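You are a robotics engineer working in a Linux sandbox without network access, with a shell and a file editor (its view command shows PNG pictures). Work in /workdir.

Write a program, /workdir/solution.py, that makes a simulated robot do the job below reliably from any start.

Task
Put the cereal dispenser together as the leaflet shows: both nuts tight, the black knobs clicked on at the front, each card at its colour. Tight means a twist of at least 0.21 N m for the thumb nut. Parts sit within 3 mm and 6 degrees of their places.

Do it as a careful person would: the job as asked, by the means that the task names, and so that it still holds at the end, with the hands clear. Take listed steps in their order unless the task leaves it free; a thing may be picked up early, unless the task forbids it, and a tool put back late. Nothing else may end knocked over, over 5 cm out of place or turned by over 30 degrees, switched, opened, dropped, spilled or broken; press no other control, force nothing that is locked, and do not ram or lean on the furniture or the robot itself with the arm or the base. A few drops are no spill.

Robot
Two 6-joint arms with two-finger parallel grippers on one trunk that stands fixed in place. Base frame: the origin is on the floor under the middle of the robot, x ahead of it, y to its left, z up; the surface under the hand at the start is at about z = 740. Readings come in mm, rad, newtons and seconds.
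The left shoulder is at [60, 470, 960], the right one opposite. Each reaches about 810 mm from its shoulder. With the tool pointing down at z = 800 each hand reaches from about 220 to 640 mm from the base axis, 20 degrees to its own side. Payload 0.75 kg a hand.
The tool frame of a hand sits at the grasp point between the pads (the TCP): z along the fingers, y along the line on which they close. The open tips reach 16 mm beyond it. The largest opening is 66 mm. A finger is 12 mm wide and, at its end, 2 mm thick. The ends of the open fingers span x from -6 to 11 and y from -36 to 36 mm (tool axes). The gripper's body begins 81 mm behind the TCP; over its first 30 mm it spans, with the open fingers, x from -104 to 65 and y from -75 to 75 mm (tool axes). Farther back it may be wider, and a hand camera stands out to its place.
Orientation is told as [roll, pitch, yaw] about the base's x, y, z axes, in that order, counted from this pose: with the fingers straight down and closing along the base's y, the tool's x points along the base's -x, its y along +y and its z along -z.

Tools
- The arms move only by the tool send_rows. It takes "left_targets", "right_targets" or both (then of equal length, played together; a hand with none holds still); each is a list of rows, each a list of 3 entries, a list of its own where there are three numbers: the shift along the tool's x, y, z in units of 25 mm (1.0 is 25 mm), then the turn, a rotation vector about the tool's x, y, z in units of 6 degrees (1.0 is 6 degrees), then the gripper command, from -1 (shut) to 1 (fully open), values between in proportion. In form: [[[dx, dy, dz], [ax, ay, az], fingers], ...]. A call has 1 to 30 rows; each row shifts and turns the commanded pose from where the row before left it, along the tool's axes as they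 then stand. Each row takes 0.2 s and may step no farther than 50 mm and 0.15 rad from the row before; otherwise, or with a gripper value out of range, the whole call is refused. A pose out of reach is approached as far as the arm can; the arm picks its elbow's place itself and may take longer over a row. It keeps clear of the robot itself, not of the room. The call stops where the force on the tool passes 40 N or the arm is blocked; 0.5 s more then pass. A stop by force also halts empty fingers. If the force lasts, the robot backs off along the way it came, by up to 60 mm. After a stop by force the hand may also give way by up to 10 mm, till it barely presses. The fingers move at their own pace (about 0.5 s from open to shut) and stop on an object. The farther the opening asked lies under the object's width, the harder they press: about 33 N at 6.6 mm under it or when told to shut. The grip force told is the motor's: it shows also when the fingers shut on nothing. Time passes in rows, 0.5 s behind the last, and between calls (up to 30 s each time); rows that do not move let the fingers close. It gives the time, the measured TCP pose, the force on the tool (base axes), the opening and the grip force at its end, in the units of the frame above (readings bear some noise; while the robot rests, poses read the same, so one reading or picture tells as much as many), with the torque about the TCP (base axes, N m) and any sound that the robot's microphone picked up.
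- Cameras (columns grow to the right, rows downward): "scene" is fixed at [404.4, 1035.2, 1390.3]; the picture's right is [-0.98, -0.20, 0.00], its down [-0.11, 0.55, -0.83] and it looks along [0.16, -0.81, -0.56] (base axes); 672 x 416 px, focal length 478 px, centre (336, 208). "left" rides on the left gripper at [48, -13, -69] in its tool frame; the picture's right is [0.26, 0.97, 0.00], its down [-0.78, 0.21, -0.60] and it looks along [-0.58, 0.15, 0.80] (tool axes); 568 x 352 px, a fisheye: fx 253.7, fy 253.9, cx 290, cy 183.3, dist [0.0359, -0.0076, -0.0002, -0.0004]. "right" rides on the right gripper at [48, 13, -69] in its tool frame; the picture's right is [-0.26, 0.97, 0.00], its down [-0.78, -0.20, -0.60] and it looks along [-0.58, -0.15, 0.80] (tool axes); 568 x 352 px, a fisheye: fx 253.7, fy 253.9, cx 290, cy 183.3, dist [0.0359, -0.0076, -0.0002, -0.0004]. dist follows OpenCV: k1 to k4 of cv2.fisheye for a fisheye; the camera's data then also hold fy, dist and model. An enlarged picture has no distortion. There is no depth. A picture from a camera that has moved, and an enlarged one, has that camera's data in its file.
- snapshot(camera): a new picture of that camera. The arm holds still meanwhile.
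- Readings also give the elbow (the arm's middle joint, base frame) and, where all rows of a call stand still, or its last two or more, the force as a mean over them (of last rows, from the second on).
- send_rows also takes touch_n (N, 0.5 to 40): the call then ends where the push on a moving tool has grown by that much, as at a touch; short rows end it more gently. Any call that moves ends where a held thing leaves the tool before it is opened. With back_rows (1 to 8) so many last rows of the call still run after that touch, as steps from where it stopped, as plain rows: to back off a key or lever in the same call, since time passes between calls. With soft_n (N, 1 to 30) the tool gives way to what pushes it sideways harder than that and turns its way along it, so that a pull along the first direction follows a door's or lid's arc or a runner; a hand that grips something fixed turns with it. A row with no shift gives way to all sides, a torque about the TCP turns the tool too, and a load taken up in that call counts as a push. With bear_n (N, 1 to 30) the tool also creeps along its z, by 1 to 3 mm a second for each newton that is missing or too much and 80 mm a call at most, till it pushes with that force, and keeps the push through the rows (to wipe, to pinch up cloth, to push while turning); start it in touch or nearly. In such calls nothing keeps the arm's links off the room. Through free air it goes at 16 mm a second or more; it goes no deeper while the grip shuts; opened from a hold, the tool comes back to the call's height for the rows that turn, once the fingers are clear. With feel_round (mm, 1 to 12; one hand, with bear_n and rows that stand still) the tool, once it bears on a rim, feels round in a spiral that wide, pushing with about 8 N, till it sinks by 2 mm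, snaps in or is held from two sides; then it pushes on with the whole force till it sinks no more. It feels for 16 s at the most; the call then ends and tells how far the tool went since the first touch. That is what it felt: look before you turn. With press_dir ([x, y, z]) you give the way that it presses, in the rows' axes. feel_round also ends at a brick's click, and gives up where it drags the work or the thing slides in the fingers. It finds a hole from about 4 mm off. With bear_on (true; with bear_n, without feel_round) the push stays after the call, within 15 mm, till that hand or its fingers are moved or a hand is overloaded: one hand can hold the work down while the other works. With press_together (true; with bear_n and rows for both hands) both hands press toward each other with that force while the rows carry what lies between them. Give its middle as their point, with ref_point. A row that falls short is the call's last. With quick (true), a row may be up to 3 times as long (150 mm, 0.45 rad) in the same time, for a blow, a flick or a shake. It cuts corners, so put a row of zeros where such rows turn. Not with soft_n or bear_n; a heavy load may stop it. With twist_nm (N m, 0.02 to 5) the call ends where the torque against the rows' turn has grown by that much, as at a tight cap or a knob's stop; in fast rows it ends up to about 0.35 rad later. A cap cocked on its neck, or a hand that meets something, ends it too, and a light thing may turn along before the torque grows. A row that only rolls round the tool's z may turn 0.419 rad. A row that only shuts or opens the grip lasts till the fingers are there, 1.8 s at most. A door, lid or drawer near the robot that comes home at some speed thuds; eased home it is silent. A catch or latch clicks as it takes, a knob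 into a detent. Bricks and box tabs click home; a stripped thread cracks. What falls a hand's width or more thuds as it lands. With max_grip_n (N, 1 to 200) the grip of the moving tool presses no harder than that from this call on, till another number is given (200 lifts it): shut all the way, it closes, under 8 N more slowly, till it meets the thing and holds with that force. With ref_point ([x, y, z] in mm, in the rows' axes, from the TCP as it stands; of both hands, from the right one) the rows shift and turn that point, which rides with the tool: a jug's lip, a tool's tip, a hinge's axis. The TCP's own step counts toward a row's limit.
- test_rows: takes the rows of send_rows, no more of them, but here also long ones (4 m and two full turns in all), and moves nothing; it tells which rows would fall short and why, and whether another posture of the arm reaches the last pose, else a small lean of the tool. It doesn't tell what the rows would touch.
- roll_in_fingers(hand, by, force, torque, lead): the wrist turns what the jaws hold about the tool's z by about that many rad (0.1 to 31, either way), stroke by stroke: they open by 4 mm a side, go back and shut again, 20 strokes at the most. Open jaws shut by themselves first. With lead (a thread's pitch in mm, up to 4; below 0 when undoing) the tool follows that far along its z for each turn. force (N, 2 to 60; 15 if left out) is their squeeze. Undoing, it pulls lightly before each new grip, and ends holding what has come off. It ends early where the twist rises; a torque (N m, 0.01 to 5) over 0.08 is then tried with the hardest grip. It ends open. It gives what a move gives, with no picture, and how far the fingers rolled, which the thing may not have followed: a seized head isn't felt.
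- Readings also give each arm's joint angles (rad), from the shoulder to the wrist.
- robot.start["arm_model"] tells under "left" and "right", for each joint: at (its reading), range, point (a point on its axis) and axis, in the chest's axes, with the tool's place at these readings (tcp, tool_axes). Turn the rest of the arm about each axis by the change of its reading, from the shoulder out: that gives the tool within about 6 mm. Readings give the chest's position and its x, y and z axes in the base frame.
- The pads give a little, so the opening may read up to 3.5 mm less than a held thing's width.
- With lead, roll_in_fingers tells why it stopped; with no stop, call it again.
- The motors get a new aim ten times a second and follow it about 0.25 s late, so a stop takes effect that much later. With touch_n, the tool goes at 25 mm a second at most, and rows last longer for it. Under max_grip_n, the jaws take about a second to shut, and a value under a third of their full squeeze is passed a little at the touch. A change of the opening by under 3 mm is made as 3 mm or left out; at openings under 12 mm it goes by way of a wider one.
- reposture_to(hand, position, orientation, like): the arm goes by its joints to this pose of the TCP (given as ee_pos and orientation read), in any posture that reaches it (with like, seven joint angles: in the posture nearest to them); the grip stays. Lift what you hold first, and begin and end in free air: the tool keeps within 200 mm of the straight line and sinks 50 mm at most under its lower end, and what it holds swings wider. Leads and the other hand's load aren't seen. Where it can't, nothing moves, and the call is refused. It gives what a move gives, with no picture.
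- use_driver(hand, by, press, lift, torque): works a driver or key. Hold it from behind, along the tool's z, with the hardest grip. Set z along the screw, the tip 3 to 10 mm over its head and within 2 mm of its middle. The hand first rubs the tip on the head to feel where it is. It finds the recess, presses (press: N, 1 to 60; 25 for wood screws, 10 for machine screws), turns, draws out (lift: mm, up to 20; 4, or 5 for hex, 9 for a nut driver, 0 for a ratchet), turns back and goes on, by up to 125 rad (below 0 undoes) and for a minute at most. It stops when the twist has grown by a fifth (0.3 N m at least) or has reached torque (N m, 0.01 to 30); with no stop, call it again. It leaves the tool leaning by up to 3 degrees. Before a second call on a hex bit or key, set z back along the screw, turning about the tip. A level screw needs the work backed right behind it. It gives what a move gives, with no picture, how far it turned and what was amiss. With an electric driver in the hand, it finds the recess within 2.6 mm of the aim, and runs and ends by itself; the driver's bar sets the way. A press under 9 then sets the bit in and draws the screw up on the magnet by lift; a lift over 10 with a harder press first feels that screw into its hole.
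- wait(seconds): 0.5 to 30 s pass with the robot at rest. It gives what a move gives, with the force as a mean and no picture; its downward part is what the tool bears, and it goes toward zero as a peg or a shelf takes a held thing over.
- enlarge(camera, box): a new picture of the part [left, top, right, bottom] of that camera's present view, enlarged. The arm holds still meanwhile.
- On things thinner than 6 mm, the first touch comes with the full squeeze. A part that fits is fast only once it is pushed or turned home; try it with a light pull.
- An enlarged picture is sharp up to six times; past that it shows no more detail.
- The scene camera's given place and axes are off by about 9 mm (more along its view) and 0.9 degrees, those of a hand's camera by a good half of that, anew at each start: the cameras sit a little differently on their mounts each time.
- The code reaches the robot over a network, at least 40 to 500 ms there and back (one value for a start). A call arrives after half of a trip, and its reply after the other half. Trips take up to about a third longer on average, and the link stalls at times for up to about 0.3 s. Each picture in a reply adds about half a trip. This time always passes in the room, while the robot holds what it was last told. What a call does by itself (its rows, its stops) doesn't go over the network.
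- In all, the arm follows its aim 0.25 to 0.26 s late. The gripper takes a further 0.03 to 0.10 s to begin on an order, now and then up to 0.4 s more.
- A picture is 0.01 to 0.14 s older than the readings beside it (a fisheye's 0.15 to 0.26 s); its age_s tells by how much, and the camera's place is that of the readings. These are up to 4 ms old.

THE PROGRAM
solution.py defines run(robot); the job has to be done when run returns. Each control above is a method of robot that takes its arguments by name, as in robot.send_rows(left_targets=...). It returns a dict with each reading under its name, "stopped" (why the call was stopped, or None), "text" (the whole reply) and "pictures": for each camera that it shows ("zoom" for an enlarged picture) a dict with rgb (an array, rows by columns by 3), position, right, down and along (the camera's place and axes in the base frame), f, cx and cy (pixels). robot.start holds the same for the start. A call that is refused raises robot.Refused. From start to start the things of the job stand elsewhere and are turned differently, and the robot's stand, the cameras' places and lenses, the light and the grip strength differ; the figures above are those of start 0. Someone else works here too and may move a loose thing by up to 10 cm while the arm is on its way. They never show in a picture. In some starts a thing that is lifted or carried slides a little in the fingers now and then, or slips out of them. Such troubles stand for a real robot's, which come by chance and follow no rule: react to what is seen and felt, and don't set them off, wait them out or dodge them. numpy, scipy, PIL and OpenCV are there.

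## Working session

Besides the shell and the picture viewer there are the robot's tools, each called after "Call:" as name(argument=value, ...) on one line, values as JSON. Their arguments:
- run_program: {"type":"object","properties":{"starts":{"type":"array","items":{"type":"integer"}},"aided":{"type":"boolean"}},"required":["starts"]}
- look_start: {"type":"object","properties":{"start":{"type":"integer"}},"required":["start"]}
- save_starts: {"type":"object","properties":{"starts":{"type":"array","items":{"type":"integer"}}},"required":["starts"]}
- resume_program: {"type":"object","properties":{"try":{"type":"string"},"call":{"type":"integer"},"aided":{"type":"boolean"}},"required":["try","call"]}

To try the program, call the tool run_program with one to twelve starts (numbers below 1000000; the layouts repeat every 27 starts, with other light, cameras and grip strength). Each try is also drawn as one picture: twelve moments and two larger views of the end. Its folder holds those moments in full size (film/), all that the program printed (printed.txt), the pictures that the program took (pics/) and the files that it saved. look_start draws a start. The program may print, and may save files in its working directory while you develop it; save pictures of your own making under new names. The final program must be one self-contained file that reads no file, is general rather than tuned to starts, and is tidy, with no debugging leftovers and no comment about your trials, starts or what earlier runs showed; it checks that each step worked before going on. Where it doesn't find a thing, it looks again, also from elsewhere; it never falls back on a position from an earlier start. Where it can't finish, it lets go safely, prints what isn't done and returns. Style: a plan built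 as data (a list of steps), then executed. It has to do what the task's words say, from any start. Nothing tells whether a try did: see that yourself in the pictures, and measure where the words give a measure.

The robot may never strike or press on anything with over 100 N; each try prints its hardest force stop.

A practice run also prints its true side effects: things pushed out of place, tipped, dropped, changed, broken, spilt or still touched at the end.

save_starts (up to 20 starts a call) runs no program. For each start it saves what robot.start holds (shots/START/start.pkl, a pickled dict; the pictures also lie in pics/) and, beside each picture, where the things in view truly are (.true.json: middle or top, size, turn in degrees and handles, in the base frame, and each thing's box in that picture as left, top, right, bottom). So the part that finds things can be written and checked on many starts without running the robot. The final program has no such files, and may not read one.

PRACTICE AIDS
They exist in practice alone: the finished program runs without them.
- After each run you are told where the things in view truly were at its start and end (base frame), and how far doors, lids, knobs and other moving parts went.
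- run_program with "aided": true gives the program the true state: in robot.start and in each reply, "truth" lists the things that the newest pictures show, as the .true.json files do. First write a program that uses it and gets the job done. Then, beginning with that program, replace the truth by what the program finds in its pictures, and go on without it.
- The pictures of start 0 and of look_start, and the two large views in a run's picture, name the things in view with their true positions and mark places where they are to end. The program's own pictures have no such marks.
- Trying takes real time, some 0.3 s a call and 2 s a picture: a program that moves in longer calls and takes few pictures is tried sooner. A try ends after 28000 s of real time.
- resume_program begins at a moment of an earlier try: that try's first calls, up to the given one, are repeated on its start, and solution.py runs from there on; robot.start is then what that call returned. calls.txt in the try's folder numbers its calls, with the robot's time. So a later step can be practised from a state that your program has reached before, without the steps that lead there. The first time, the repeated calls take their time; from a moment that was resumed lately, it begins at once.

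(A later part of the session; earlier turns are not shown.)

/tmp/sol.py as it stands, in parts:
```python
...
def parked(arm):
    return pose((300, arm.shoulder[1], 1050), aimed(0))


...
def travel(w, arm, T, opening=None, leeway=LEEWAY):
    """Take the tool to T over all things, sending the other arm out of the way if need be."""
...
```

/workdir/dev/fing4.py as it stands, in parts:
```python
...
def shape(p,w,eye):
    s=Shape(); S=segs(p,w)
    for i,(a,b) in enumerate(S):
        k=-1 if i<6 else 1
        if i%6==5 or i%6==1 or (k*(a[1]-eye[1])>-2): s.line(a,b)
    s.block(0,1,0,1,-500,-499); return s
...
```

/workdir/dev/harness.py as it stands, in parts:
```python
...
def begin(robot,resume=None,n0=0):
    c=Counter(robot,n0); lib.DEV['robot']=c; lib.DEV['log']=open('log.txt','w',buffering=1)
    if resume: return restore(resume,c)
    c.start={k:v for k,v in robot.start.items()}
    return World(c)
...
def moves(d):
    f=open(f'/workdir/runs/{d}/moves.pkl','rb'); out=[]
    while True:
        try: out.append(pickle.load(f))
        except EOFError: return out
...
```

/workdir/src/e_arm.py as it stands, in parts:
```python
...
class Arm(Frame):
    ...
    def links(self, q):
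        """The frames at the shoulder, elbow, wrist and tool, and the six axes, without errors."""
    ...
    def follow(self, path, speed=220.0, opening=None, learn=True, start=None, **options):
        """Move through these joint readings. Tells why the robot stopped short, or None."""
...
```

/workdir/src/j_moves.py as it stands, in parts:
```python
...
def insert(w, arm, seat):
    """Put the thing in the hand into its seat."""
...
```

```bash
cd /workdir; ls runs/031_start20/pics | grep -E '^(89[6-9]|90[0-5])' ; ls runs/031_start20 | grep -E 'v0(89[6-9]|90[0-6])'; python3 - <<'E'
import sys; sys.path.insert(0,'dev')
from harness import *
for m in moves('031_start20'):
    if 893<=m['n']<=904: print(m['n'],m['side'],m['rows'],m['force'],m['torque'],m['by'][-3:],((m['q']-m['q0'])*1000).round())
E
grep -h "gripped wheel\|placed wheel" runs/031*/log.txt runs/02[6-9]*/log.txt | cut -c1-120
```

```text
v0898_stand.jpg
v0902_stand.jpg
v0906_stand.jpg
893 left 4 [ 3.2 -4.3  5.6] [0.21, 0.31, 0.09] ['slide', 'move', 'follow'] [  0.   7.  14. -12. -24.   0.]
894 left 4 [-4.7  3.5  0.8] [-0.02, -0.12, -0.03] ['slide', 'move', 'follow'] [ -0.   7.  18.  11. -20.  -5.]
895 left 4 [ 14.1 -18.2   5. ] [0.23, 0.44, -0.03] ['slide', 'move', 'follow'] [  2.  -7.  13.  -9. -16.  12.]
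896 left 4 [-3.7  3.4  8.3] [0.4, 0.42, 0.02] ['slide', 'move', 'follow'] [-2. -1.  2.  6. -4. -5.]
899 left 1 [ 0.5 -1.1  6.5] [0.43, 0.25, 0.04] ['insert', 'let_go', 'grip'] [-0.  9.  2. -0. -2.  0.]
900 left 7 [-1.4  1.9 -8.5] [-0.31, -0.16, 0.01] ['slide', 'move', 'follow'] [ -4. -13. -90.   9.  99. -14.]
903 left 14 [  7.  -13.4  -0.1] [0.27, 0.21, 0.24] ['travel', 'move', 'follow'] [ 246. -635.  989. -534. -703.  138.]
[53 120s 125w] gripped wheel right tilt 0 miss 1.9 width 23.7 of 24.6 23.5
[135 253s 243w] gripped wheel left tilt 0 miss 0.6 width 23.7 of 24.6 24.0
[807 1259s 1242w] gripped wheel right tilt 20 miss 0.4 width 23.8 of 24.6 24.2
[837 1303s 1295w] placed wheel [-0.2  -0.3  -0.21 -0.33 -0.   -0.01] 0.46
[845 1315s 1304w] gripped wheel left tilt 20 miss 0.7 width 23.8 of 24.6 24.0
[875 1358s 1358w] placed wheel [-0.   -0.55 -0.25 -0.13  0.   -0.12] 0.48
[90 181s 173w] gripped wheel right tilt 0 miss 1.0 width 23.7 of 24.6 33.5
[701 1026s 1043w] gripped wheel left tilt 10 miss 0.6 width 23.7 of 24.6 33.6
[728 1057s 1081w] placed wheel [-0.6  -0.42 -0.06  0.24 -0.    0.15] 0.5
[738 1071s 1092w] gripped wheel right tilt 20 miss 0.7 width 23.7 of 24.6 33.2
[770 1114s 1148w] placed wheel [ 0.42  0.69  0.39 -0.05  0.   -0.08] 0.44
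[172 305s 298w] gripped wheel left tilt 0 miss 0.8 width 23.6 of 24.6 29.5
[877 1221s 1219w] gripped wheel right tilt 10 miss 0.6 width 23.6 of 24.6 29.4
[904 1246s 1255w] placed wheel [ 0.63 -0.29  0.22  0.52  0.    0.24] 0.53
[913 1258s 1264w] gripped wheel left tilt 20 miss 2.8 width 23.6 of 24.6 29.0
[948 1301s 1318w] placed wheel [ 0.39 -0.11  0.43  0.41  0.    0.12] 0.55
[74 142s 149w] gripped wheel right tilt 0 miss 0.5 width 23.5 of 24.6 33.3
[138 241s 240w] gripped wheel left tilt 0 miss 0.7 width 23.5 of 24.6 32.9
[825 1191s 1215w] gripped wheel right tilt 10 miss 0.6 width 23.5 of 24.6 33.1
[858 1226s 1262w] placed wheel [-0.06  0.35 -0.47 -0.1  -0.    0.1 ] 0.45
[868 1241s 1273w] gripped wheel left tilt 10 miss 2.1 width 23.5 of 24.6 33.0
[902 1286s 1329w] placed wheel [-3.13  1.21 -1.6  -0.62 -0.    0.5 ] 0.16
[906 1290s 1336w] placed wheel [ -3.03 -12.24  -9.16   5.9    0.     3.6 ] 0.13
[909 1290s 1339w] placed wheel [  0.18 -13.11  -0.11   6.52  -0.     0.65] 0.14
[139 250s 245w] gripped wheel left tilt 0 miss 0.6 width 23.7 of 24.6 31.0
[151 311s 288w] gripped wheel left tilt 0 miss 0.5 width 23.8 of 24.6 32.2
[889 1466s 1415w] gripped wheel left tilt 20 miss 0.7 width 23.8 of 24.6 31.8
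[919 1507s 1462w] placed wheel [ 0.34  0.91  0.52 -0.06  0.   -0.24] 0.46
[929 1524s 1473w] gripped wheel right tilt 10 miss 0.7 width 23.8 of 24.6 31.9
[957 1568s 1523w] placed wheel [ 0.6  -1.46  0.12  0.09  0.    0.2 ] 0.5
[118 228s 273w] gripped wheel left tilt 0 miss 0.4 width 23.6 of 24.6 30.8
[740 1131s 1414w] gripped wheel left tilt 10 miss 1.5 width 23.6 of 24.6 30.5
[791 1204s 1522w] placed wheel [ 0. -0.  0.  0. -0. -0.] [0.09]
[799 1217s 1537w] gripped wheel right tilt 10 miss 0.7 width 23.6 of 24.6 30.8
[830 1261s 1605w] placed wheel [ 0. -0.  0.  0. -0. -0.] [0.12]
[214 378s 414w] gripped wheel left tilt 0 miss 0.3 width 23.5 of 24.6 30.4
[892 1304s 1617w] gripped wheel left tilt 20 miss 0.8 width 23.5 of 24.6 29.8
[925 1349s 1686w] placed wheel [-0. -0. -0. -0. -0. -0.] [0.08]
[934 1363s 1703w] gripped wheel right tilt 10 miss 1.7 width 23.5 of 24.6 30.2
[138 248s 296w] gripped wheel left tilt 0 miss 0.4 width 23.6 of 24.6 27.2
[855 1237s 1544w] gripped wheel left tilt 20 miss 1.6 width 23.6 of 24.6 27.2
[881 1278s 1606w] placed wheel [ 0. -0.  0. -0.  0.  0.] [0.08]
[889 1292s 1622w] gripped wheel right tilt 10 miss 0.7 width 23.6 of 24.6 27.1
[774 1170s 1426w] gripped wheel left tilt 20 miss 0.7 width 23.7 of 24.6 31.4
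[797 1207s 1483w] placed wheel [-0. -0.  0.  0.  0.  0.] [0.12]
[807 1222s 1500w] gripped wheel right tilt 10 miss 1.0 width 23.7 of 24.6 31.1
[90 180s 210w] gripped wheel left tilt 0 miss 0.7 width 23.6 of 24.6 32.7
[840 1325s 1613w] gripped wheel left tilt 10 miss 0.8 width 23.6 of 24.6 32.6
[871 1367s 1671w] placed wheel [-0.46 -0.45  0.75  0.69  3.97 -0.59] [0.48]
[879 1382s 1682w] gripped wheel right tilt 10 miss 1.2 width 23.6 of 24.6 33.1
[909 1428s 1751w] placed wheel [-0.  0.  0. -0. -0. -0.] [0.07]
[183 358s 397w] gripped wheel right tilt 0 miss 1.9 width 23.7 of 24.6 28.9
[775 1171s 1054w] gripped wheel left tilt 20 miss 1.1 width 23.7 of 24.6 30.7
[806 1213s 1108w] placed wheel [ 0.76  0.87 -0.3   0.2  -4.73 -0.41] [0.39]
[813 1224s 1118w] gripped wheel right tilt 10 miss 0.7 width 23.7 of 24.6 31.9
[838 1259s 1170w] placed wheel [-0.51 -1.56  2.43 -0.27  3.87 -0.61] [0.37]
```

```bash
cd /workdir; ls runs/031_start20/pics | tail -40 | tr '\n' ' '; python3 - <<'E'
import cv2
a=[cv2.imread(f'/workdir/runs/031_start20/v0{n}_stand.jpg') for n in (898,902)]
print([x.shape for x in a])
import numpy as np
w=min(x.shape[1] for x in a)
im=np.vstack([x[:,:w] for x in a]); s=1500/im.shape[1]
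cv2.imwrite('/tmp/a.png',cv2.resize(im,None,fx=s,fy=s))
E
```

```text
965_zoom.json 965_zoom.png 967_left.json 967_left.png 968_zoom.json 968_zoom.png 970_left.json 970_left.png 972_left.json 972_left.png 973_zoom.json 973_zoom.png 975_left.json 975_left.png 976_scene.json 976_scene.png 977_zoom.json 977_zoom.png 978_zoom.json 978_zoom.png 979_zoom.json 979_zoom.png 980_zoom.json 980_zoom.png 981_zoom.json 981_zoom.png 982_zoom.json 982_zoom.png 983_zoom.json 983_zoom.png 986_left.json 986_left.png 987_zoom.json 987_zoom.png 988_zoom.json 988_zoom.png 990_left.json 990_left.png 991_zoom.json 991_zoom.png [(568, 1704, 3), (568, 1704, 3)]
```

View /tmp/a.png

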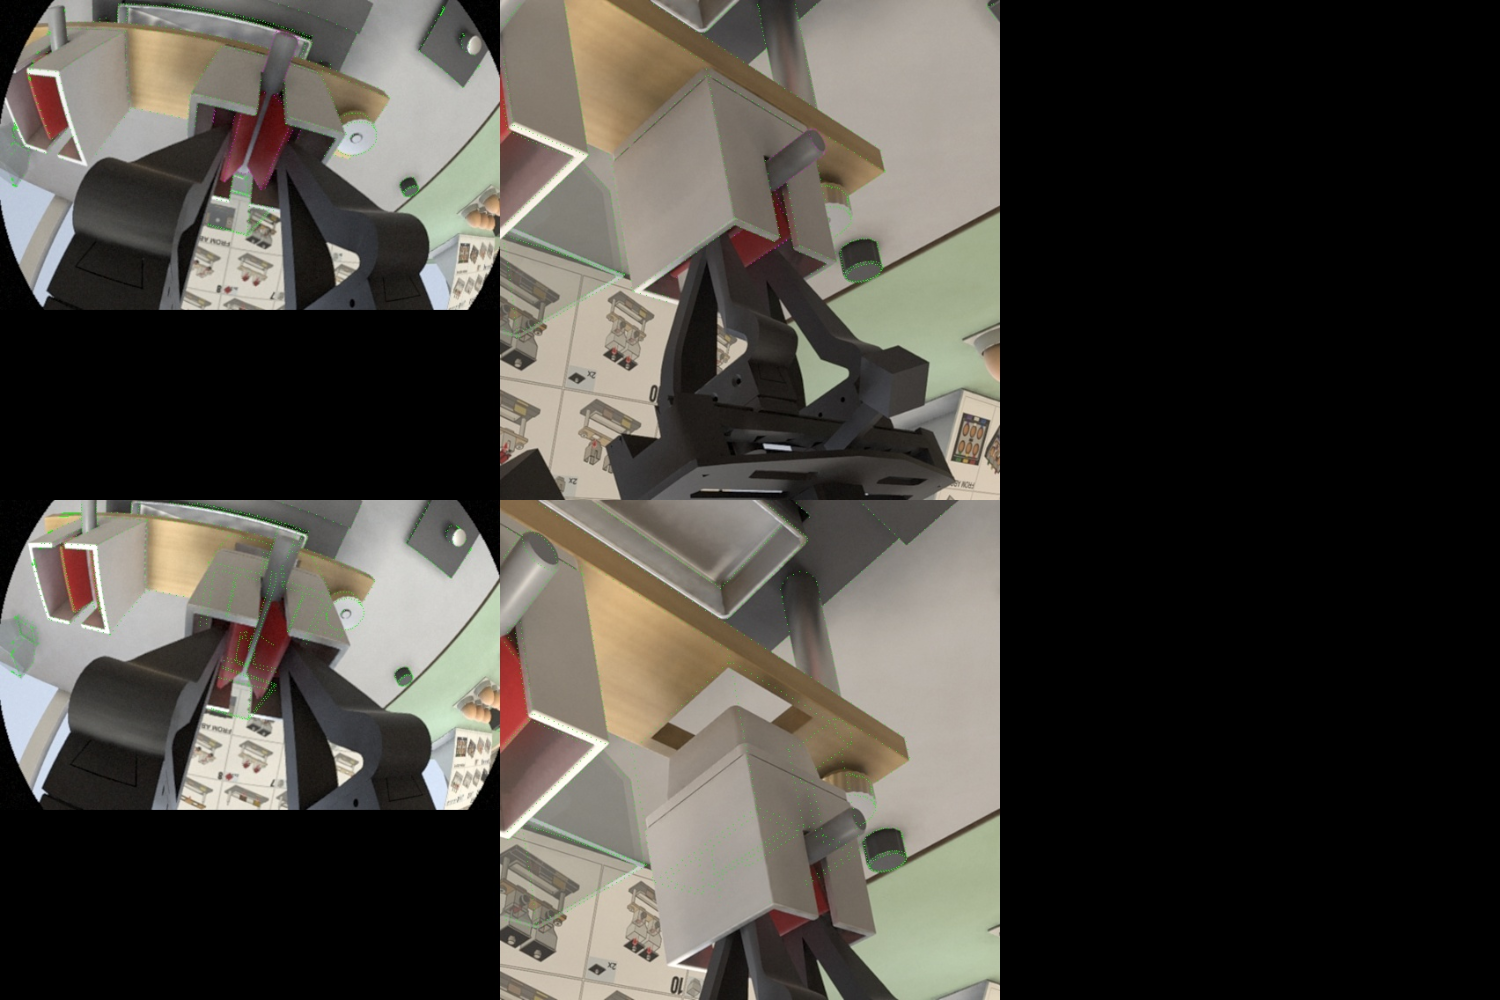

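```bash
cd /workdir; n=$(grep -n "STEP 3" runs/031_start21/log.txt | cut -d: -f1); tail -n +$n runs/031_start21/log.txt | grep -v CREEP | grep -v "\. poise" | sed -E 's/ +/ /g; s/\[ /[/g; s/np\.float64//g; s/array//g; s/ [0-9]+w\]/]/' | cut -c1-250; grep "rac\[" runs/031_start21/log.txt | cut -c1-500; grep -n "CALL" runs/031_start21/log.txt | cut -c1-250
```

```text
[317 502s] STEP 3 telling the cards' colours
[320 506s] . see card all 0.85 0.69 [-0.2 -0.1 -0.4 -0.2 0.2 0.2] rightZ 0.82 0.69/143 [-0.3 -0.1 -0.1 0.1 -0.1 0.4] sceneZ 0.89 0.86/109 [-0.1 0.5 -0. -0.1 0.3 -0.2]
[320 506s] . see card all 0.74 0.58 [0.3 0.1 0.1 0.2 0.2 0.2] rightZ 0.78 0.58/118 [0.2 0.1 0.1 0.2 0.3 0.2] sceneZ 0.70 0.64/102 [-0. 0.1 -0. 0. -0.1 -0.1]
[320 506s] colours card rightZ [126.5 97. 27. ] [80.5 49. 22.5]
[324 512s] . see stand all 0.62 0.56 [-0.3 0. 0.1 -0.1 -0. 0. ] leftZ 0.76 0.59/357 [-0.7 -0.7 0.4 -0.1 -0. -0. ] sceneZ 0.73 0.72/380 [-0.2 -0. 0.1 0. 0. 0. ]
[324 512s] colours stand leftZ [118. 88. 27.] [74. 49. 35.]
[324 512s] card differences [0.14 0.29 -0.13] [0.22 0.28 -0.31]
[324 512s] STEP 4 left card in its slot
[324 512s] ways card 14 (1.5, 'right', 20, ([366., 69.])) None
[326 517s] . steady chute 0.57 47 [0.3 0.2 0.5 -0.1 -0.1 0.1]
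[326 517s] . steady wheel 0.62 44 [0.2 0.3 0.1 0. -0. 0. ]
[326 517s] . steady knob 0.82 27 [0.2 0.2 0.1 0. -0. -0.1]
[326 517s] . steady nut 0.67 43 [0.4 0.8 0.3 0.4 0.2 -0.1]
[328 517s] . see rack all 0.64 0.58 [-0.3 -0.4 -0.7 0. 0.5 -0. ] rightZ 0.84 0.78/246 [2.4 0.5 -0.2 0.1 -0.1 0.1] sceneZ 0.73 0.62/349 [-0.1 0.2 -0.3 0.1 -0. -0.1]
[328 517s] . see card all 0.75 0.54 [-1.9 -0.6 0.1 -0.2 0.3 0. ] rightZ 0.64 0.30/188 [-1.4 0.9 0.8 0.1 -1. 0.2] sceneZ 0.77 0.66/163 [-0.8 -0.7 0.2 0. 0.6 0. ]
[335 533s] gripped card right tilt 20 miss 42.0 width 0.0 of 4 24.4
[335 533s] TROUBLE left card in its slot the fingers missed the card
[338 536s] ways card 14 (1.5, 'right', 20, ([366., 69.])) None
[341 541s] . steady chute 0.6 28 [0. 0. 0.1 -0. -0. 0. ]
[341 541s] . steady wheel 0.57 62 [0.4 0.3 0.1 0. 0. 0.1]
[341 541s] . steady knob 0.72 45 [0.1 0.1 0. 0.3 -0.1 -0. ]
[341 541s] . steady nut 0.68 45 [0.1 0.3 0.2 0.8 0.1 -0. ]
[343 541s] . farther rack 0.06 0.55 [-24. -4.6 -0.2 0.2 -0.4 -5.3]
[343 541s] . see rack all 0.59 0.55 [-24. -4.6 -0.2 0.2 -0.4 -5.3] rightZ 0.74 0.44/125 [-4.4 -1.2 -0.1 0. 0. -0.2] sceneZ 0.61 0.41/435 [1.4 0.4 -0.5 0.1 0.1 -0.2]
[343 541s] . see card all 0.71 0.60 [2.2 -1.2 -0.9 0.1 0.2 0.3] rightZ 0.46 0.45/262 [-0.3 -0.4 0.3 0.1 -0.1 -0. ] sceneZ 0.74 0.69/170 [2. 0. 0.3 0.1 0.4 0.5]
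[350 555s] gripped card right tilt 20 miss 21.7 width 0.0 of 4 24.1
[350 555s] TROUBLE left card in its slot the fingers missed the card
[353 559s] ways card 13 (1.6, 'right', 20, ([366., 69.])) None
[356 564s] . steady wheel 0.48 55 [0.6 0.5 0.5 0.1 0. -0.2]
[356 564s] . steady knob 0.82 9 [0.2 0.4 0.3 -0.1 0. 0. ]
[356 564s] . steady nut 0.69 46 [-0.6 -0.2 0.1 0.7 0.3 0.1]
[358 564s] . farther rack 0.22 0.45 [13.9 -0.4 -0.3 -0.2 -0.5 0.9]
[358 564s] . see rack all 0.53 0.45 [13.9 -0.4 -0.3 -0.2 -0.5 0.9] rightZ 0.83 0.82/170 [2.4 -0. 0. -0. -0.1 0.1] sceneZ 0.78 0.64/296 [-1.6 0.1 0. -0.2 -0. 0. ]
[358 564s] . see card all 0.62 0.40 [1.4 -0.4 2. 1.1 1.3 0.5] rightZ 0.73 0.48/290 [0.8 -0.2 0.5 -0. 0.7 0.1] sceneZ 0.50 0.48/50 [0.4 0.1 0. -0.1 0.3 -0.3]
[365 576s] gripped card right tilt 20 miss 6.0 width 2.9 of 4 31.3
[367 578s] . see card all 0.82 0.72 [1.1 -6. 1.5 -1. -0.4 -0.3] rightZ 0.82 0.69/282 [0.3 -2.4 0.8 0.7 -0.1 -0.2]
[367 578s] in hand card [5.1 0.2 -3.2 0.3 1. 0.2] [0.67]
[373 596s] . see stand all 0.66 0.58 [-0.6 -0.2 0.8 -0.1 -0.2 -0.1] right 0.86 0.73/82 [0.5 -0.2 -0.2 -0. 0.1 0.1] sceneZ 0.83 0.80/256 [-0.3 0.1 -0. 0. -0. -0.1] leftZ 0.76 0.58/314 [-0.5 -0.5 0.8 -0.1 -0.1 -0.1]
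[373 596s] . see card all 0.59 0.51 [-0.2 2.3 -2.5 2.4 1.2 0.9] right 0.79 0.65/126 [-0.1 -1.4 -0.1 0.2 1.1 0.6] sceneZ 0.76 0.70/25 [-0.2 2. -0.7 0.2 0.1 0.2] leftZ 0.67 0.64/158 [0.3 0.2 -0.2 0. -0.7 0.2]
[373 596s] in hand card [5.7 0. -0.5 -0.8 -1.3 -0.5] [0.68 0.63]
[373 596s] check fit card [44. 32.12 7.92 -1.59 -4.87 7.43]
[377 600s] . see stand all 0.66 0.60 [-0.3 -0. 0.3 -0. -0.5 0. ] right 0.90 0.89/65 [0.2 -0. 0.3 0. 0. 0. ] sceneZ 0.81 0.79/247 [-0.1 0.1 -0. 0. -0. -0.1] leftZ 0.76 0.57/315 [-0.2 -0.2 0. -0. -0.1 0. ]
[377 600s] . see card all 0.68 0.59 [-0.1 -0.2 0.3 1.3 -0.6 -0.3] right 0.78 0.60/124 [-0.1 -0.1 0.3 0.6 -0.3 -0.6] sceneZ 0.75 0.74/10 [0.1 -0.3 0.2 -0. 0. -0.1] leftZ 0.68 0.66/159 [-0. -0.2 0.1 0.1 -0.8 0.3]
[377 600s] in hand card [5.9 0.2 -1. -0.1 -2.6 -0.3] [0.68 0.62]
[377 600s] check fit card [41.83 29.45 9.37 0.54 -5.23 3.32]
[381 603s] . see stand all 0.64 0.54 [-0. -0. 0.1 -0. -0.3 -0. ] rightZ 0.77 0.76/174 [0.6 -0.3 0.5 0. 0. 0.1] sceneZ 0.77 0.75/253 [-0.1 0.2 -0.1 -0. -0.1 -0. ] leftZ 0.74 0.56/331 [-0.2 -0.1 0.1 -0. -0. 0. ]
[381 603s] . see card all 0.80 0.66 [-0.1 -0.2 0.9 0.5 -0.2 -0.3] rightZ 0.80 0.61/293 [-0.1 0.1 -0. 0.2 -0. -0.5] sceneZ 0.86 0.78/17 [0.1 -0.2 0.2 0.1 -0.1 -0.1] leftZ 0.86 0.81/83 [0. -0.2 0.5 0.2 -0.1 0.5]
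[381 603s] in hand card [5.9 0.3 -1.8 0.1 -3.1 -0.1] [0.66 0.64]
[381 603s] check fit card [3.36 36.14 69.16 2.87 1.31 3.34]
[388 615s] poised [0. 0.] 16.9 [15.36 7.68 10.84 -0.49 -3.1 2.68]
[389 616s] lowered [40.9 31.08 4.63 -2.35 -6.84 4.73] [-17.1 -19.6 7.9]
[390 620s] sink -2.4 [44.77 25.74 5.83 -0.65 -3.06 1.67] [19. 17.4 1.4]
[391 622s] sink -1.2 [22.96 29.57 3.3 -0.16 -1.25 1.8 ] [-12.1 -21.1 8.4]
[392 624s] sink -3.0 [41.11 25.09 4.11 -0.56 -2.42 1.21] [22.3 23.7 -1.8]
[393 626s] sink -2.9 [20.85 30. 3.02 0.02 -0.78 1.69] [-4.4 -9.8 8.8]
[396 626s] . see stand all 0.68 0.63 [0. 0.1 0.2 -0. -0. -0. ] right 0.82 0.79/89 [0.3 -0.4 -0.5 -0. 0.1 0. ] sceneZ 0.80 0.78/224 [-0.3 0.1 0. 0. -0. -0. ] leftZ 0.75 0.57/316 [0.1 -0.1 0.1 -0. -0. 0. ]
[396 626s] . see card all 0.67 0.58 [0.3 -0.4 2. 1.1 -0. 0.2] right 0.68 0.64/87 [0.1 -0.2 0.9 0.6 0.4 0.1] sceneZ 0.83 0.83/9 [-0. -0.2 0. -0.2 0.1 -0.1] leftZ 0.65 0.57/150 [0.1 0.1 0.3 0.2 -0.3 0. ]
[396 626s] in hand card [5.8 0.2 -3.8 -0.1 -4.4 -0.3] [0.67 0.58]
[396 626s] check fit card [20.49 30.06 5.46 -0.01 0.49 1.95]
[403 637s] poised [-0.44 0.41] 16.7 [13.89 -9.67 12. -2.13 -2.58 1.5 ]
[404 638s] lowered [31.97 7.32 11.87 -3.35 -5.17 3.46] [-15.9 -14.6 10.1]
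[405 639s] lowered [46.37 23.44 11.91 -4.96 -7.83 5.81] [-18.7 -18.9 9.7]
[410 650s] CALL send_rows stopped in row 2 (right hand): the force on the tool passed its limit at 47 N (the readings are from after the stop); the commanded pose is now the measured one | right joints allow a turn about the tool's z of: [4.014, -1.9
[410 650s] poised [0.07 -0.85] 274.2 [206.12 190.1 -7.04 0.2 -8.5 6.2 ]
[411 651s] lowered [202.11 194.77 9.51 1.54 -7.78 6.02] [-3. -2.3 -7.4]
[412 652s] lowered [201.03 195.6 11.39 1.36 -7.74 6.13] [-19. -11.6 0.7]
[416 654s] . see stand all 0.66 0.58 [-0.1 0.3 0.9 -0.2 0.1 0.1] right 0.78 0.61/75 [-0.1 0.5 -0.2 0. 0. 0. ] sceneZ 0.80 0.78/401 [-0.1 -0.2 -0.1 -0. -0. -0. ] leftZ 0.75 0.59/329 [0.4 -0.1 0.6 -0.1 0. 0.2]
[416 654s] . see card all 0.80 0.63 [-0. 2.2 -0.4 8.4 0.9 -0.3] right 0.79 0.66/114 [0.1 0.6 0.5 2.9 0.3 -0.2] sceneZ 0.00 0.00/0 [0. 0. 0. 0. 0. 0.] leftZ 0.00 0.00/0 [0. 0. 0. 0. 0. 0.]
[416 654s] in hand card [5.4 0.1 -3.6 -0. -12.7 -0.1] [0.68 0.6 ]
[416 654s] check fit card [194.45 198.73 22.44 1.7 0.94 6.03]
[416 654s] TROUBLE left card in its slot a pose is out of reach
[418 657s] ways card 1 (0.2, 'right', 20, ([366., 69.])) None
[418 657s] TROUBLE left card in its slot a pose is out of reach
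[420 659s] ways card 1 (0.2, 'right', 20, ([366., 69.])) None
[420 659s] TROUBLE left card in its slot a pose is out of reach
[422 661s] ways card 1 (0.2, 'right', 20, ([366., 69.])) None
[422 661s] TROUBLE left card in its slot a pose is out of reach
[422 661s] FAILED 4 left card in its slot
[422 661s] END bri[383,411,0,0] sta[419,10,0,-91] lid[406,296,0,40] rac[270,-458,0,-77] lid[459,-553,0,71] chu[555,254,0,90] chu[580,-280,0,63] whe[398,-343,0,-71] whe[253,88,0,180] pan[439,10,7,89] lea[635,236,0,-91] hop[565,-419,0,88] hop[288,243,0
[45 85s 100w] bri[377,-118,0,82] sta[611,-138,0,8] lid[406,296,0,40] rac[280,-454,0,-73] lid[459,-553,0,71] chu[433,92,0,93] chu[580,-281,0,62] whe[397,-343,0,-71] whe[324,145,0,-86] pan[265,-136,0,99] lea[635,236,0,-91] hop[566,-419,0,88] hop[540,102,0,4] kno[487,-312,0,0] kno[453,164,0,0] nut[249,-335,0,0] nut[286,7,0,0] car[257,-461,5,-73] car[303,-447,5,-73]
[231 409s 389w] bri[383,411,0,0] sta[420,10,0,-91] lid[406,296,0,40] rac[280,-454,0,-73] lid[459,-553,0,71] chu[555,254,0,90] chu[580,-281,0,62] whe[397,-343,0,-71] whe[253,88,0,180] pan[265,-136,0,99] lea[635,236,0,-91] hop[565,-419,0,88] hop[288,243,0,-60] kno[487,-312,0,0] kno[576,351,0,0] nut[249,-334,0,0] nut[286,7,0,0] car[257,-461,5,-73] car[303,-447,5,-73]
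[422 661s 650w] END bri[383,411,0,0] sta[419,10,0,-91] lid[406,296,0,40] rac[270,-458,0,-77] lid[459,-553,0,71] chu[555,254,0,90] chu[580,-280,0,63] whe[398,-343,0,-71] whe[253,88,0,180] pan[439,10,7,89] lea[635,236,0,-91] hop[565,-419,0,88] hop[288,243,0,-60] kno[488,-312,0,0] kno[576,351,0,0] nut[249,-334,0,0] nut[286,7,0,0] car[562,-128,31,-85] car[293,-452,5,-77]
355:[410 650s 639w] CALL send_rows stopped in row 2 (right hand): the force on the tool passed its limit at 47 N (the readings are from after the stop); the commanded pose is now the measured one | right joints allow a turn about the tool's z of: [4.
```

View /workdir/runs/031_start21/film.png

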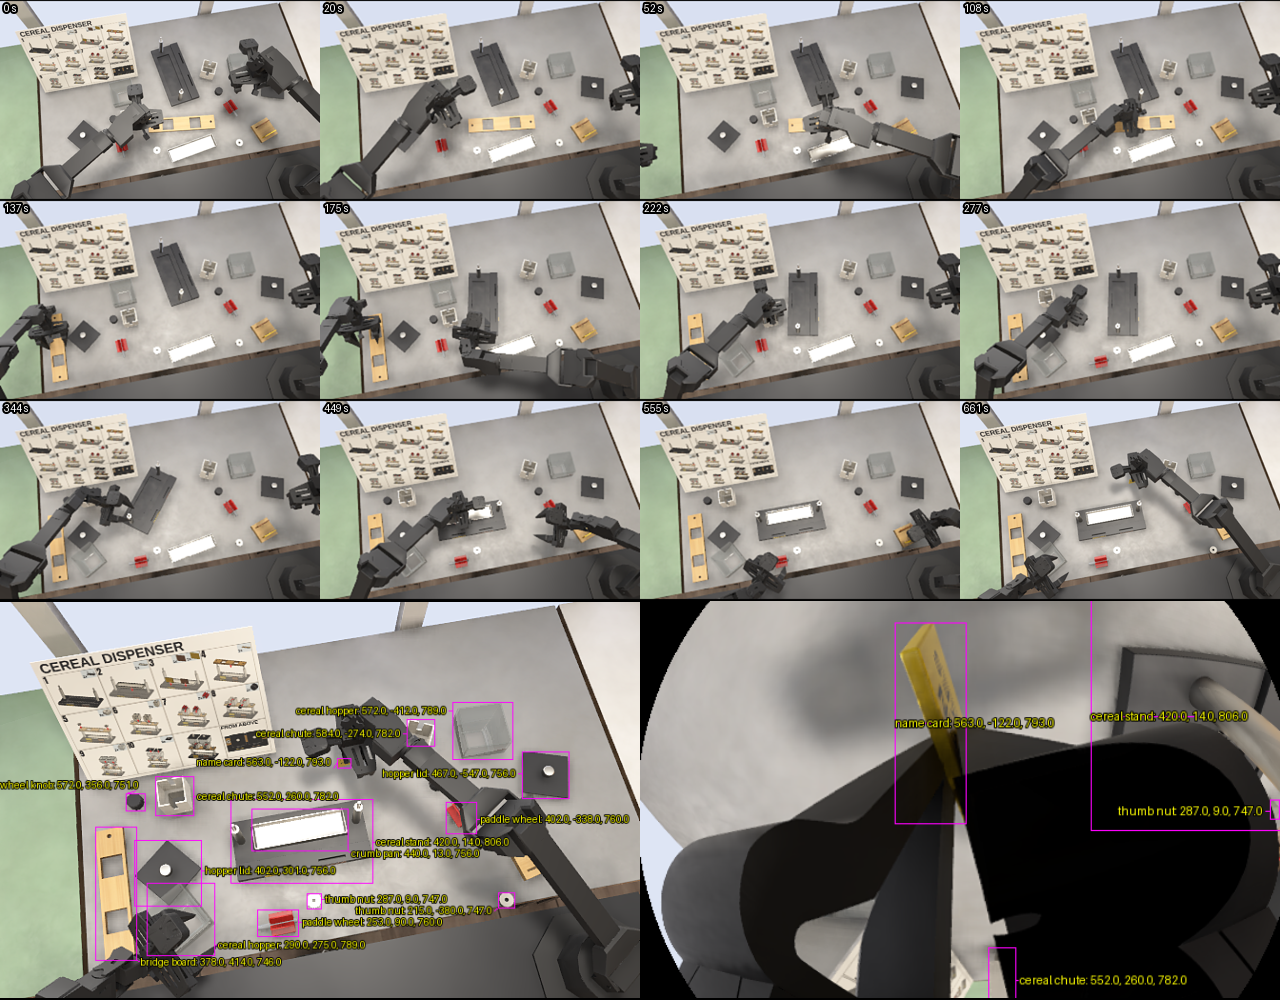

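```bash
cd /workdir; python3 - <<'E'
import sys; sys.path.insert(0,'dev')
from harness import *
np.set_printoptions(linewidth=250,suppress=True)
for m in moves('031_start21'):
    if m['side']=='right' and m['n']<=380 and (m['n']>200): print(m['n'],m['rows'],m['by'][-4:-1],'q',m['q'].round(2),'miss',((m['q']-m['goal'])*1000).round(),'e',(m['edges'].mean(0)*1000).round(),m['force'])
print()
for m in moves('031_start18'):
    if m['side']=='right' and m['stopped']: n=m['n']
for m in moves('031_start18'):
    if m['side']=='right' and n-30<m['n']<n+8: print(m['n'],m['rows'],m['by'][-4:-1],'q',m['q'].round(2),'miss',((m['q']-m['goal'])*1000).round(),'e',(m['edges'].mean(0)*1000).round(),m['force'],bool(m['stopped']))
E
```

```text
245 22 ['watch', 'travel', 'move'] q [ 0.54 -0.13  2.54  1.46  0.42 -1.97] miss [ 6.  1. -0. -3. -7.  3.] e [ 6. 14.  8.  3.  1.  0.] [ 2.  -1.2  5.9]
318 21 ['watch', 'travel', 'move'] q [-1.19 -0.24  2.68  0.68  1.14 -2.53] miss [ 410.   33.  -13.  201. -154.  118.] e [ 3. 13.  8.  4.  4. -1.] [  4.5 -10.1  -5.4]
325 19 ['approach', 'travel', 'move'] q [-0.09  0.1   2.38  0.31  0.8  -2.33] miss [ 136.  137. -176.  -71.   -2.   79.] e [ -6.   4.  14.  -6.  14. -11.] [ 2.6 -0.2  6.7]
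329 9 ['approach', 'slide', 'move'] q [-0.11  0.15  2.42  0.36  0.71 -2.4 ] miss [ 121.  120. -164.  -65.    2.   75.] e [-16.  -6.  23.   4.  15. -20.] [11.4 -0.4 -7. ]
330 8 ['take', 'approach', 'settle'] q [-0.11  0.14  2.43  0.37  0.71 -2.41] miss [ 118.  111. -151.  -53.   -7.   68.] e [-23. -13.  30.  11.  14. -27.] [12.6 -0.5 -6.2]
331 8 ['take', 'approach', 'settle'] q [-0.12  0.13  2.44  0.38  0.72 -2.42] miss [ 112.  102. -142.  -41.    5.   61.] e [-30. -20.  37.  18.  16. -34.] [12.  -1.1 -7.3]
332 8 ['approach', 'slide', 'move'] q [-0.13  0.18  2.45  0.43  0.63 -2.47] miss [ 100.   53. -142.  -50.   12.   74.] e [-37. -27.  44.  25.  15. -41.] [9.4 0.7 5. ]
333 8 ['take', 'approach', 'settle'] q [-0.14  0.2   2.45  0.43  0.63 -2.48] miss [  95.   74. -144.  -53.   18.   74.] e [-37. -27.  44.  25.  15. -41.] [11.8 -1.2 -5.8]
334 8 ['take', 'approach', 'settle'] q [-0.14  0.19  2.47  0.45  0.61 -2.49] miss [  88.   65. -124.  -37.   -1.   61.] e [-44. -34.  51.  32.   9. -48.] [12.4 -0.4 -6.7]
335 1 ['fetch', 'take', 'approach'] q [-0.14  0.19  2.47  0.45  0.61 -2.49] miss [  88.   65. -124.  -37.   -1.   61.] e [-51. -41.  58.  39.   9. -55.] [ 9.1 -1.6 -6.1]
338 1 ['drive', 'perform', 'recover'] q [-0.14  0.19  2.47  0.45  0.61 -2.49] miss [  88.   65. -124.  -37.   -1.   61.] e [-51. -41.  58.  39.   9. -55.] [ 8.2 -2.2 -6.9]
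339 9 ['approach', 'travel', 'move'] q [-0.08  0.07  2.29  0.3   0.82 -2.31] miss [  66.   87. -138.  -48.  -16.   38.] e [-51. -41.  58.  39.   9. -55.] [-0.5  0.2 -9.7]
340 10 ['approach', 'travel', 'move'] q [-0.14  0.06  2.46  0.4   0.76 -2.41] miss [  90.  101. -105.   13.  -30.   16.] e [-51. -41.  58.  39.   9. -55.] [2.5 0.9 5.8]
344 9 ['approach', 'slide', 'move'] q [-0.19  0.03  2.6   0.46  0.63 -2.45] miss [109.  82. -90.  14. -49.  24.] e [-60. -50.  68.  33.  18. -63.] [11.3 -1.9 -7. ]
345 7 ['take', 'approach', 'settle'] q [-0.2   0.03  2.6   0.41  0.66 -2.46] miss [ 94.  74. -86. -34. -22.  15.] e [-70. -60.  77.  26.  28. -72.] [11.7 -0.9 -9.1]
346 7 ['take', 'approach', 'settle'] q [-0.2   0.02  2.61  0.47  0.66 -2.48] miss [ 93.  68. -73.  24. -22.  -8.] e [-77. -67.  84.  33.  35. -77.] [11.3 -1.5 -6.5]
347 7 ['approach', 'slide', 'move'] q [-0.21  0.11  2.62  0.51  0.59 -2.52] miss [ 81.  53. -72.  -7.  14.  39.] e [-84. -74.  91.  26.  42. -75.] [ 5.6 -0.2  7.1]
348 6 ['take', 'approach', 'settle'] q [-0.22  0.1   2.63  0.52  0.56 -2.54] miss [ 79.  34. -66.  -3.  -9.  26.] e [-84. -74.  91.  26.  42. -75.] [10.  -2.3 -7.9]
349 6 ['take', 'approach', 'settle'] q [-0.22  0.09  2.64  0.53  0.59 -2.57] miss [ 73.  19. -55.   8.  13.   5.] e [-91. -81.  98.  27.  45. -82.] [10.9 -1.6 -7.5]
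350 1 ['fetch', 'take', 'approach'] q [-0.23  0.09  2.64  0.53  0.59 -2.57] miss [ 69.  20. -55.   8.  13.   5.] e [-98. -88. 105.  24.  40. -83.] [ 9.7 -2.5 -8.3]
353 1 ['drive', 'perform', 'recover'] q [-0.23  0.09  2.64  0.53  0.59 -2.57] miss [ 69.  20. -55.   8.  13.   5.] e [-98. -88. 105.  24.  40. -83.] [ 8.  -1.5 -7.9]
354 9 ['approach', 'travel', 'move'] q [-0.18 -0.11  2.51  0.37  0.81 -2.35] miss [ 47.  54. -86. -20. -40.  21.] e [-98. -88. 105.  24.  40. -83.] [ -0.7  -0.8 -10.9]
355 10 ['approach', 'travel', 'move'] q [-0.23 -0.04  2.63  0.43  0.74 -2.43] miss [ 66.  91. -36.  27. -33. -21.] e [-98. -88. 105.  24.  40. -83.] [2.2 0.1 7. ]
359 5 ['approach', 'slide', 'move'] q [-0.23  0.05  2.53  0.43  0.71 -2.45] miss [ 43.  54. -95.  -9.  10.   6.] e [-107.  -97.  115.   15.   50.  -74.] [-9.2  2.6  4.4]
360 6 ['take', 'approach', 'settle'] q [-0.23  0.01  2.6   0.44  0.68 -2.45] miss [ 46.  15. -24.  -0. -20.   5.] e [-114. -104.  122.   18.   46.  -76.] [10.5 -1.9 -6.5]
361 5 ['take', 'approach', 'settle'] q [-0.24 -0.    2.62  0.45  0.68 -2.46] miss [ 36.   6. -10.  16. -13.  -9.] e [-121. -109.  129.   18.   53.  -78.] [10.7 -1.1 -8.6]
362 6 ['approach', 'slide', 'move'] q [-0.25  0.11  2.62  0.49  0.63 -2.52] miss [ 24.  19. -17.  -4.  32.  17.] e [-128. -112.  133.   13.   58.  -75.] [ 3.5 -1.3  6.8]
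363 5 ['take', 'approach', 'settle'] q [-0.24  0.08  2.62  0.49  0.61 -2.52] miss [ 27. -14. -15.  -9.  12.  20.] e [-128. -112.  133.   13.   58.  -75.] [10.4 -2.2 -8.2]
364 4 ['take', 'approach', 'settle'] q [-0.26  0.11  2.63  0.5   0.61 -2.53] miss [16. 17. -7. -2. 19. 13.] e [-135. -106.  138.   16.   54.  -82.] [3.4 0.5 5.8]
365 1 ['fetch', 'take', 'approach'] q [-0.26  0.12  2.63  0.51  0.61 -2.54] miss [ 9. 19. -7.  5. 20.  1.] e [-141. -112.  140.   16.   47.  -86.] [1.6 0.3 7.7]
366 7 ['take', 'slide', 'move'] q [-0.26 -0.03  2.55  0.4   0.76 -2.38] miss [  4.  14. -62. -18. -12.  34.] e [-141. -112.  140.   16.   47.  -86.] [ -1.1   0.9 -11. ]
369 28 ['bring_over', 'travel', 'move'] q [ 0.94  0.99  0.85  0.18  1.1  -0.81] miss [ -76.   69.  -88.  -40.  168. -151.] e [-141. -112.  140.   16.   47.  -86.] [ 5.8  7.6 16.8]
374 11 ['line_up', 'slide', 'move'] q [ 0.97  0.99  0.86  0.12  1.09 -0.7 ] miss [-62.  28. -48. -47. 130. -97.] e [-131. -122.  150.   26.   38.  -77.] [18.1 24.9 -4.5]
378 9 ['line_up', 'slide', 'move'] q [ 0.98  0.99  0.67  0.14  1.17 -0.69] miss [ -48.    5. -181.  -15.  152.  -88.] e [-124. -129.  157.   33.   31.  -70.] [0.5 0.1 2. ]

268 3 ['peck', 'sink', 'lower'] q [ 0.82  0.99  0.92  0.2   1.08 -0.69] miss [  0. -10.   8.   0.  -4.   0.] e [ 2.  9. 10.  8. -9.  0.] [4.2 4.4 3.1] False
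269 3 ['peck', 'sink', 'lower'] q [ 0.82  0.99  0.92  0.19  1.08 -0.69] miss [ 1. -6.  5. -0. -6. -2.] e [ 2.  9. 10.  8. -9.  0.] [2.7 4.3 2.3] False
270 4 ['push_in', 'slide', 'move'] q [ 0.82  0.99  0.93  0.2   1.06 -0.7 ] miss [ 2. -7.  2. -1.  3. -0.] e [ 2.  9. 10.  8. -9.  0.] [3.  4.2 4.3] False
274 1 ['fit_part', 'insert', 'let_go'] q [ 0.82  0.99  0.93  0.21  1.06 -0.7 ] miss [-0. -6.  5.  4. -2. -5.] e [ 2.  9. 10.  8. -9.  0.] [6.5 6.8 6.8] False
275 6 ['let_go', 'slide', 'move'] q [ 0.82  0.95  0.91  0.2   1.13 -0.69] miss [  0.   6. -13.  -6.   6.   7.] e [ 2.  9. 10.  8. -9.  0.] [-1.4 -1.6 -7.1] False
281 37 ['watch', 'travel', 'move'] q [-1.39 -0.38  2.7   0.7   1.33 -2.47] miss [ 108.   44. -102.   32.   -8.   72.] e [ 2.  9. 10.  8. -9.  0.] [  7.9 -27.1  13.6] False
286 38 ['watch', 'travel', 'move'] q [ 1.26  0.07  2.35 -1.27  0.29  1.73] miss [  -4.  -88.   71.  113.  -59. -152.] e [-7. -0. 20. -2. -6. -9.] [-0.2  2.1  3.5] False
289 29 ['approach', 'travel', 'move'] q [-0.2  -0.12  2.43  0.43  1.12 -2.26] miss [-37.  39. -48. -39.  93. -47.] e [ -5.   9.  10. -11.   4.   0.] [ 1.8 -1.6  6.2] False
290 8 ['approach', 'travel', 'move'] q [-0.18  0.01  2.49  0.47  0.93 -2.33] miss [-22.  23. -41. -60.  89. -20.] e [ -5.   9.  10. -11.   4.   0.] [ 2.2 -2.1  6.1] False
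294 7 ['approach', 'slide', 'move'] q [-0.18  0.07  2.5   0.5   0.86 -2.35] miss [-23.   4. -25. -60.  86.  -9.] e [ 4. -0. 20. -2. -6. 10.] [ 1.7 -1.1  5.6] False
295 6 ['take', 'approach', 'settle'] q [-0.17  0.07  2.51  0.51  0.85 -2.34] miss [-16.  -1. -14. -50.  79.   5.] e [ 11.  -2.  27.   5. -13.  13.] [10.4 -3.7 -5.9] False
296 6 ['take', 'approach', 'settle'] q [-0.16  0.07  2.52  0.52  0.84 -2.35] miss [-10.  -3.  -7. -44.  69.  -2.] e [ 17.  -1.  32.  12. -20.  11.] [ 9.3 -2.5 -3.7] False
297 7 ['approach', 'slide', 'move'] q [-0.16  0.12  2.53  0.54  0.79 -2.39] miss [0. 0. 0. 0. 0. 0.] e [0. 0. 0. 0. 0. 0.] [-1.2  1.4  6. ] True
300 10 ['approach', 'travel', 'move'] q [-0.16 -0.23  2.41  0.42  1.21 -2.17] miss [-1. -8. -3. -2. -4.  1.] e [0. 0. 0. 0. 0. 0.] [ 0.1  1.4 -9.6] False
302 9 ['approach', 'travel', 'move'] q [-0.15 -0.01  2.51  0.52  0.84 -2.29] miss [ 0. -6.  1. -3. -2.  2.] e [0. 0. 0. 0. 0. 0.] [ 2.3 -0.8  6. ] False
```

```bash
cd /workdir; cat > solution.py <<'E'
import sys
sys.path.insert(0,'/workdir/dev')
from harness import *
def run(robot):
    w=begin(robot); a=w.right
    for arm in (w.right,w.left): travel(w,arm,parked(arm))
    rng=np.random.default_rng(0); out=[]
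    while len(out)<260:
        q=np.array([rng.uniform(-1.7,1.7),rng.uniform(-.6,.5),rng.uniform(2.3,2.95),rng.uniform(-1,1),rng.uniform(.3,1.7),rng.uniform(-2.6,2.6)])
        T=a.links(q)[0]
        if T[2,3]<760 or T[2,2]>-.3: continue
        path=np.linspace(a.aim,q,12)[1:]
        keep=a.command,a.aim
        rows=a.rows(list(path),a.opening); a.command,a.aim=keep
        if len(rows)>30: continue
        r=robot.test_rows(right_targets=rows)
        out.append((q,len(rows),r['text']))
    pickle.dump(out,open('t.pkl','wb'))
    q=np.array([-1.6,-0.27,2.69,0.48,1.29,-2.65])
    a.follow([q])
    print(a.reply['text'],a.reply.keys(),a.q)
E
```

```text
(no output)
```

Call:
run_program(starts=[21])

```text
start 21: the program ran to its end; ended at 43 s after 263 calls; force stops 0; side effects: none; picture: runs/032_start21/film.png
truly, at the start (base frame, mm): cereal stand middle [613.0, -130.0, 806.0], turned 9.0 degrees; crumb pan middle [269.0, -135.0, 749.0], turned -81.0 degrees; bridge board middle [379.0, -114.0, 746.0], turned -97.0 degrees; cereal chute middle [432.0, 96.0, 782.0], turned -86.0 degrees; paddle wheel middle [322.0, 148.0, 760.0], turned -85.0 degrees; cereal hopper middle [539.0, 108.0, 789.0], turned 4.0 degrees; hopper lid middle [402.0, 301.0, 756.0], turned 41.0 degrees; cereal chute middle [584.0, -274.0, 782.0], turned -117.0 degrees; paddle wheel middle [402.0, -338.0, 760.0], turned -71.0 degrees; cereal hopper middle [572.0, -412.0, 789.0], turned 88.0 degrees; hopper lid middle [467.0, -547.0, 756.0], turned 71.0 degrees; name card middle [264.0, -458.0, 766.0], turned -72.0 degrees; name card middle [310.0, -443.0, 766.0], turned -72.0 degrees; thumb nut middle [287.0, 9.0, 747.0], turned -122.0 degrees; wheel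 knob middle [451.0, 169.0, 751.0], turned -91.0 degrees; thumb nut middle [254.0, -332.0, 747.0], turned -66.0 degrees
truly, at the end (base frame, mm): cereal stand middle [613.0, -130.0, 806.0], turned 9.0 degrees; crumb pan middle [269.0, -135.0, 749.0], turned -81.0 degrees; bridge board middle [379.0, -114.0, 746.0], turned -97.0 degrees; cereal chute middle [432.0, 96.0, 782.0], turned -86.0 degrees; paddle wheel middle [322.0, 148.0, 760.0], turned -85.0 degrees; cereal hopper middle [539.0, 108.0, 789.0], turned 4.0 degrees; hopper lid middle [402.0, 301.0, 756.0], turned 41.0 degrees; cereal chute middle [584.0, -274.0, 782.0], turned -117.0 degrees; paddle wheel middle [402.0, -338.0, 760.0], turned -71.0 degrees; cereal hopper middle [572.0, -412.0, 789.0], turned 88.0 degrees; hopper lid middle [467.0, -547.0, 756.0], turned 71.0 degrees; name card middle [264.0, -458.0, 766.0], turned -72.0 degrees; name card middle [310.0, -443.0, 766.0], turned -72.0 degrees; thumb nut middle [287.0, 9.0, 747.0], turned -122.0 degrees; wheel knob middle [451.0, 169.0, 751.0], turned -91.0 degrees; thumb nut middle [254.0, -332.0, 747.0], turned -66.0 degrees
time: 42.8
left_ee_pos: [297.2, 472.3, 1053.4]
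left_orientation: [-0.016, -0.016, -0.003]
left_ft_force: [10.4, -1.0, 3.3]
left_torque: [0.08, -0.37, 0.04]
left_gripper_width: 65.9
left_grasp_force: 0.0
left_joint angles: [-0.023, -0.414, 0.0, 2.002, 0.016, 1.538, -0.028]
left_elbow: [-6.0, 468.1, 1258.9]
right_ee_pos: [168.6, -566.1, 907.7]
right_orientation: [0.272, -0.51, 0.588]
right_ft_force: [1.5, -2.5, 5.4]
right_torque: [0.23, 0.09, 0.14]
right_gripper_width: 65.9
right_grasp_force: 0.1
right_joint angles: [-1.267, -0.298, 0.0, 2.55, 0.394, 1.344, -2.108]
right_elbow: [51.1, -440.1, 1263.9]
right hand out of reach, approached as far as the arm can: row 13 (row 13: the arm would meet the robot's body; short by 6.0 mm and 0.052 rad)
right joints allow a turn about the tool's z of: [2.269, 0.0]
chest position: [0.1, -0.0, 960.1]
chest axes: [[1.0, 0.0, 0.0], [0.0, 1.0, 0.0], [0.0, 0.0, 1.0]] dict_keys(['stopped', 'text', 'time', 'left_ee_pos', 'left_orientation', 'left_ft_force', 'left_torque', 'left_gripper_width', 'left_grasp_force', 'left_joint angles', 'left_elbow', 'right_ee_pos', 'right_orientation', 'right_ft_force', 'right_torque', 'right_gripper_width', 'right_grasp_force', 'right_joint angles', 'right_elbow', 'right hand out of reach, approached as far as the arm can', "right joints allow a turn about the tool's z of", 'chest position', 'chest axes', 'pictures']) [-1.27 -0.3   2.55  0.39  1.34 -2.11]
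```

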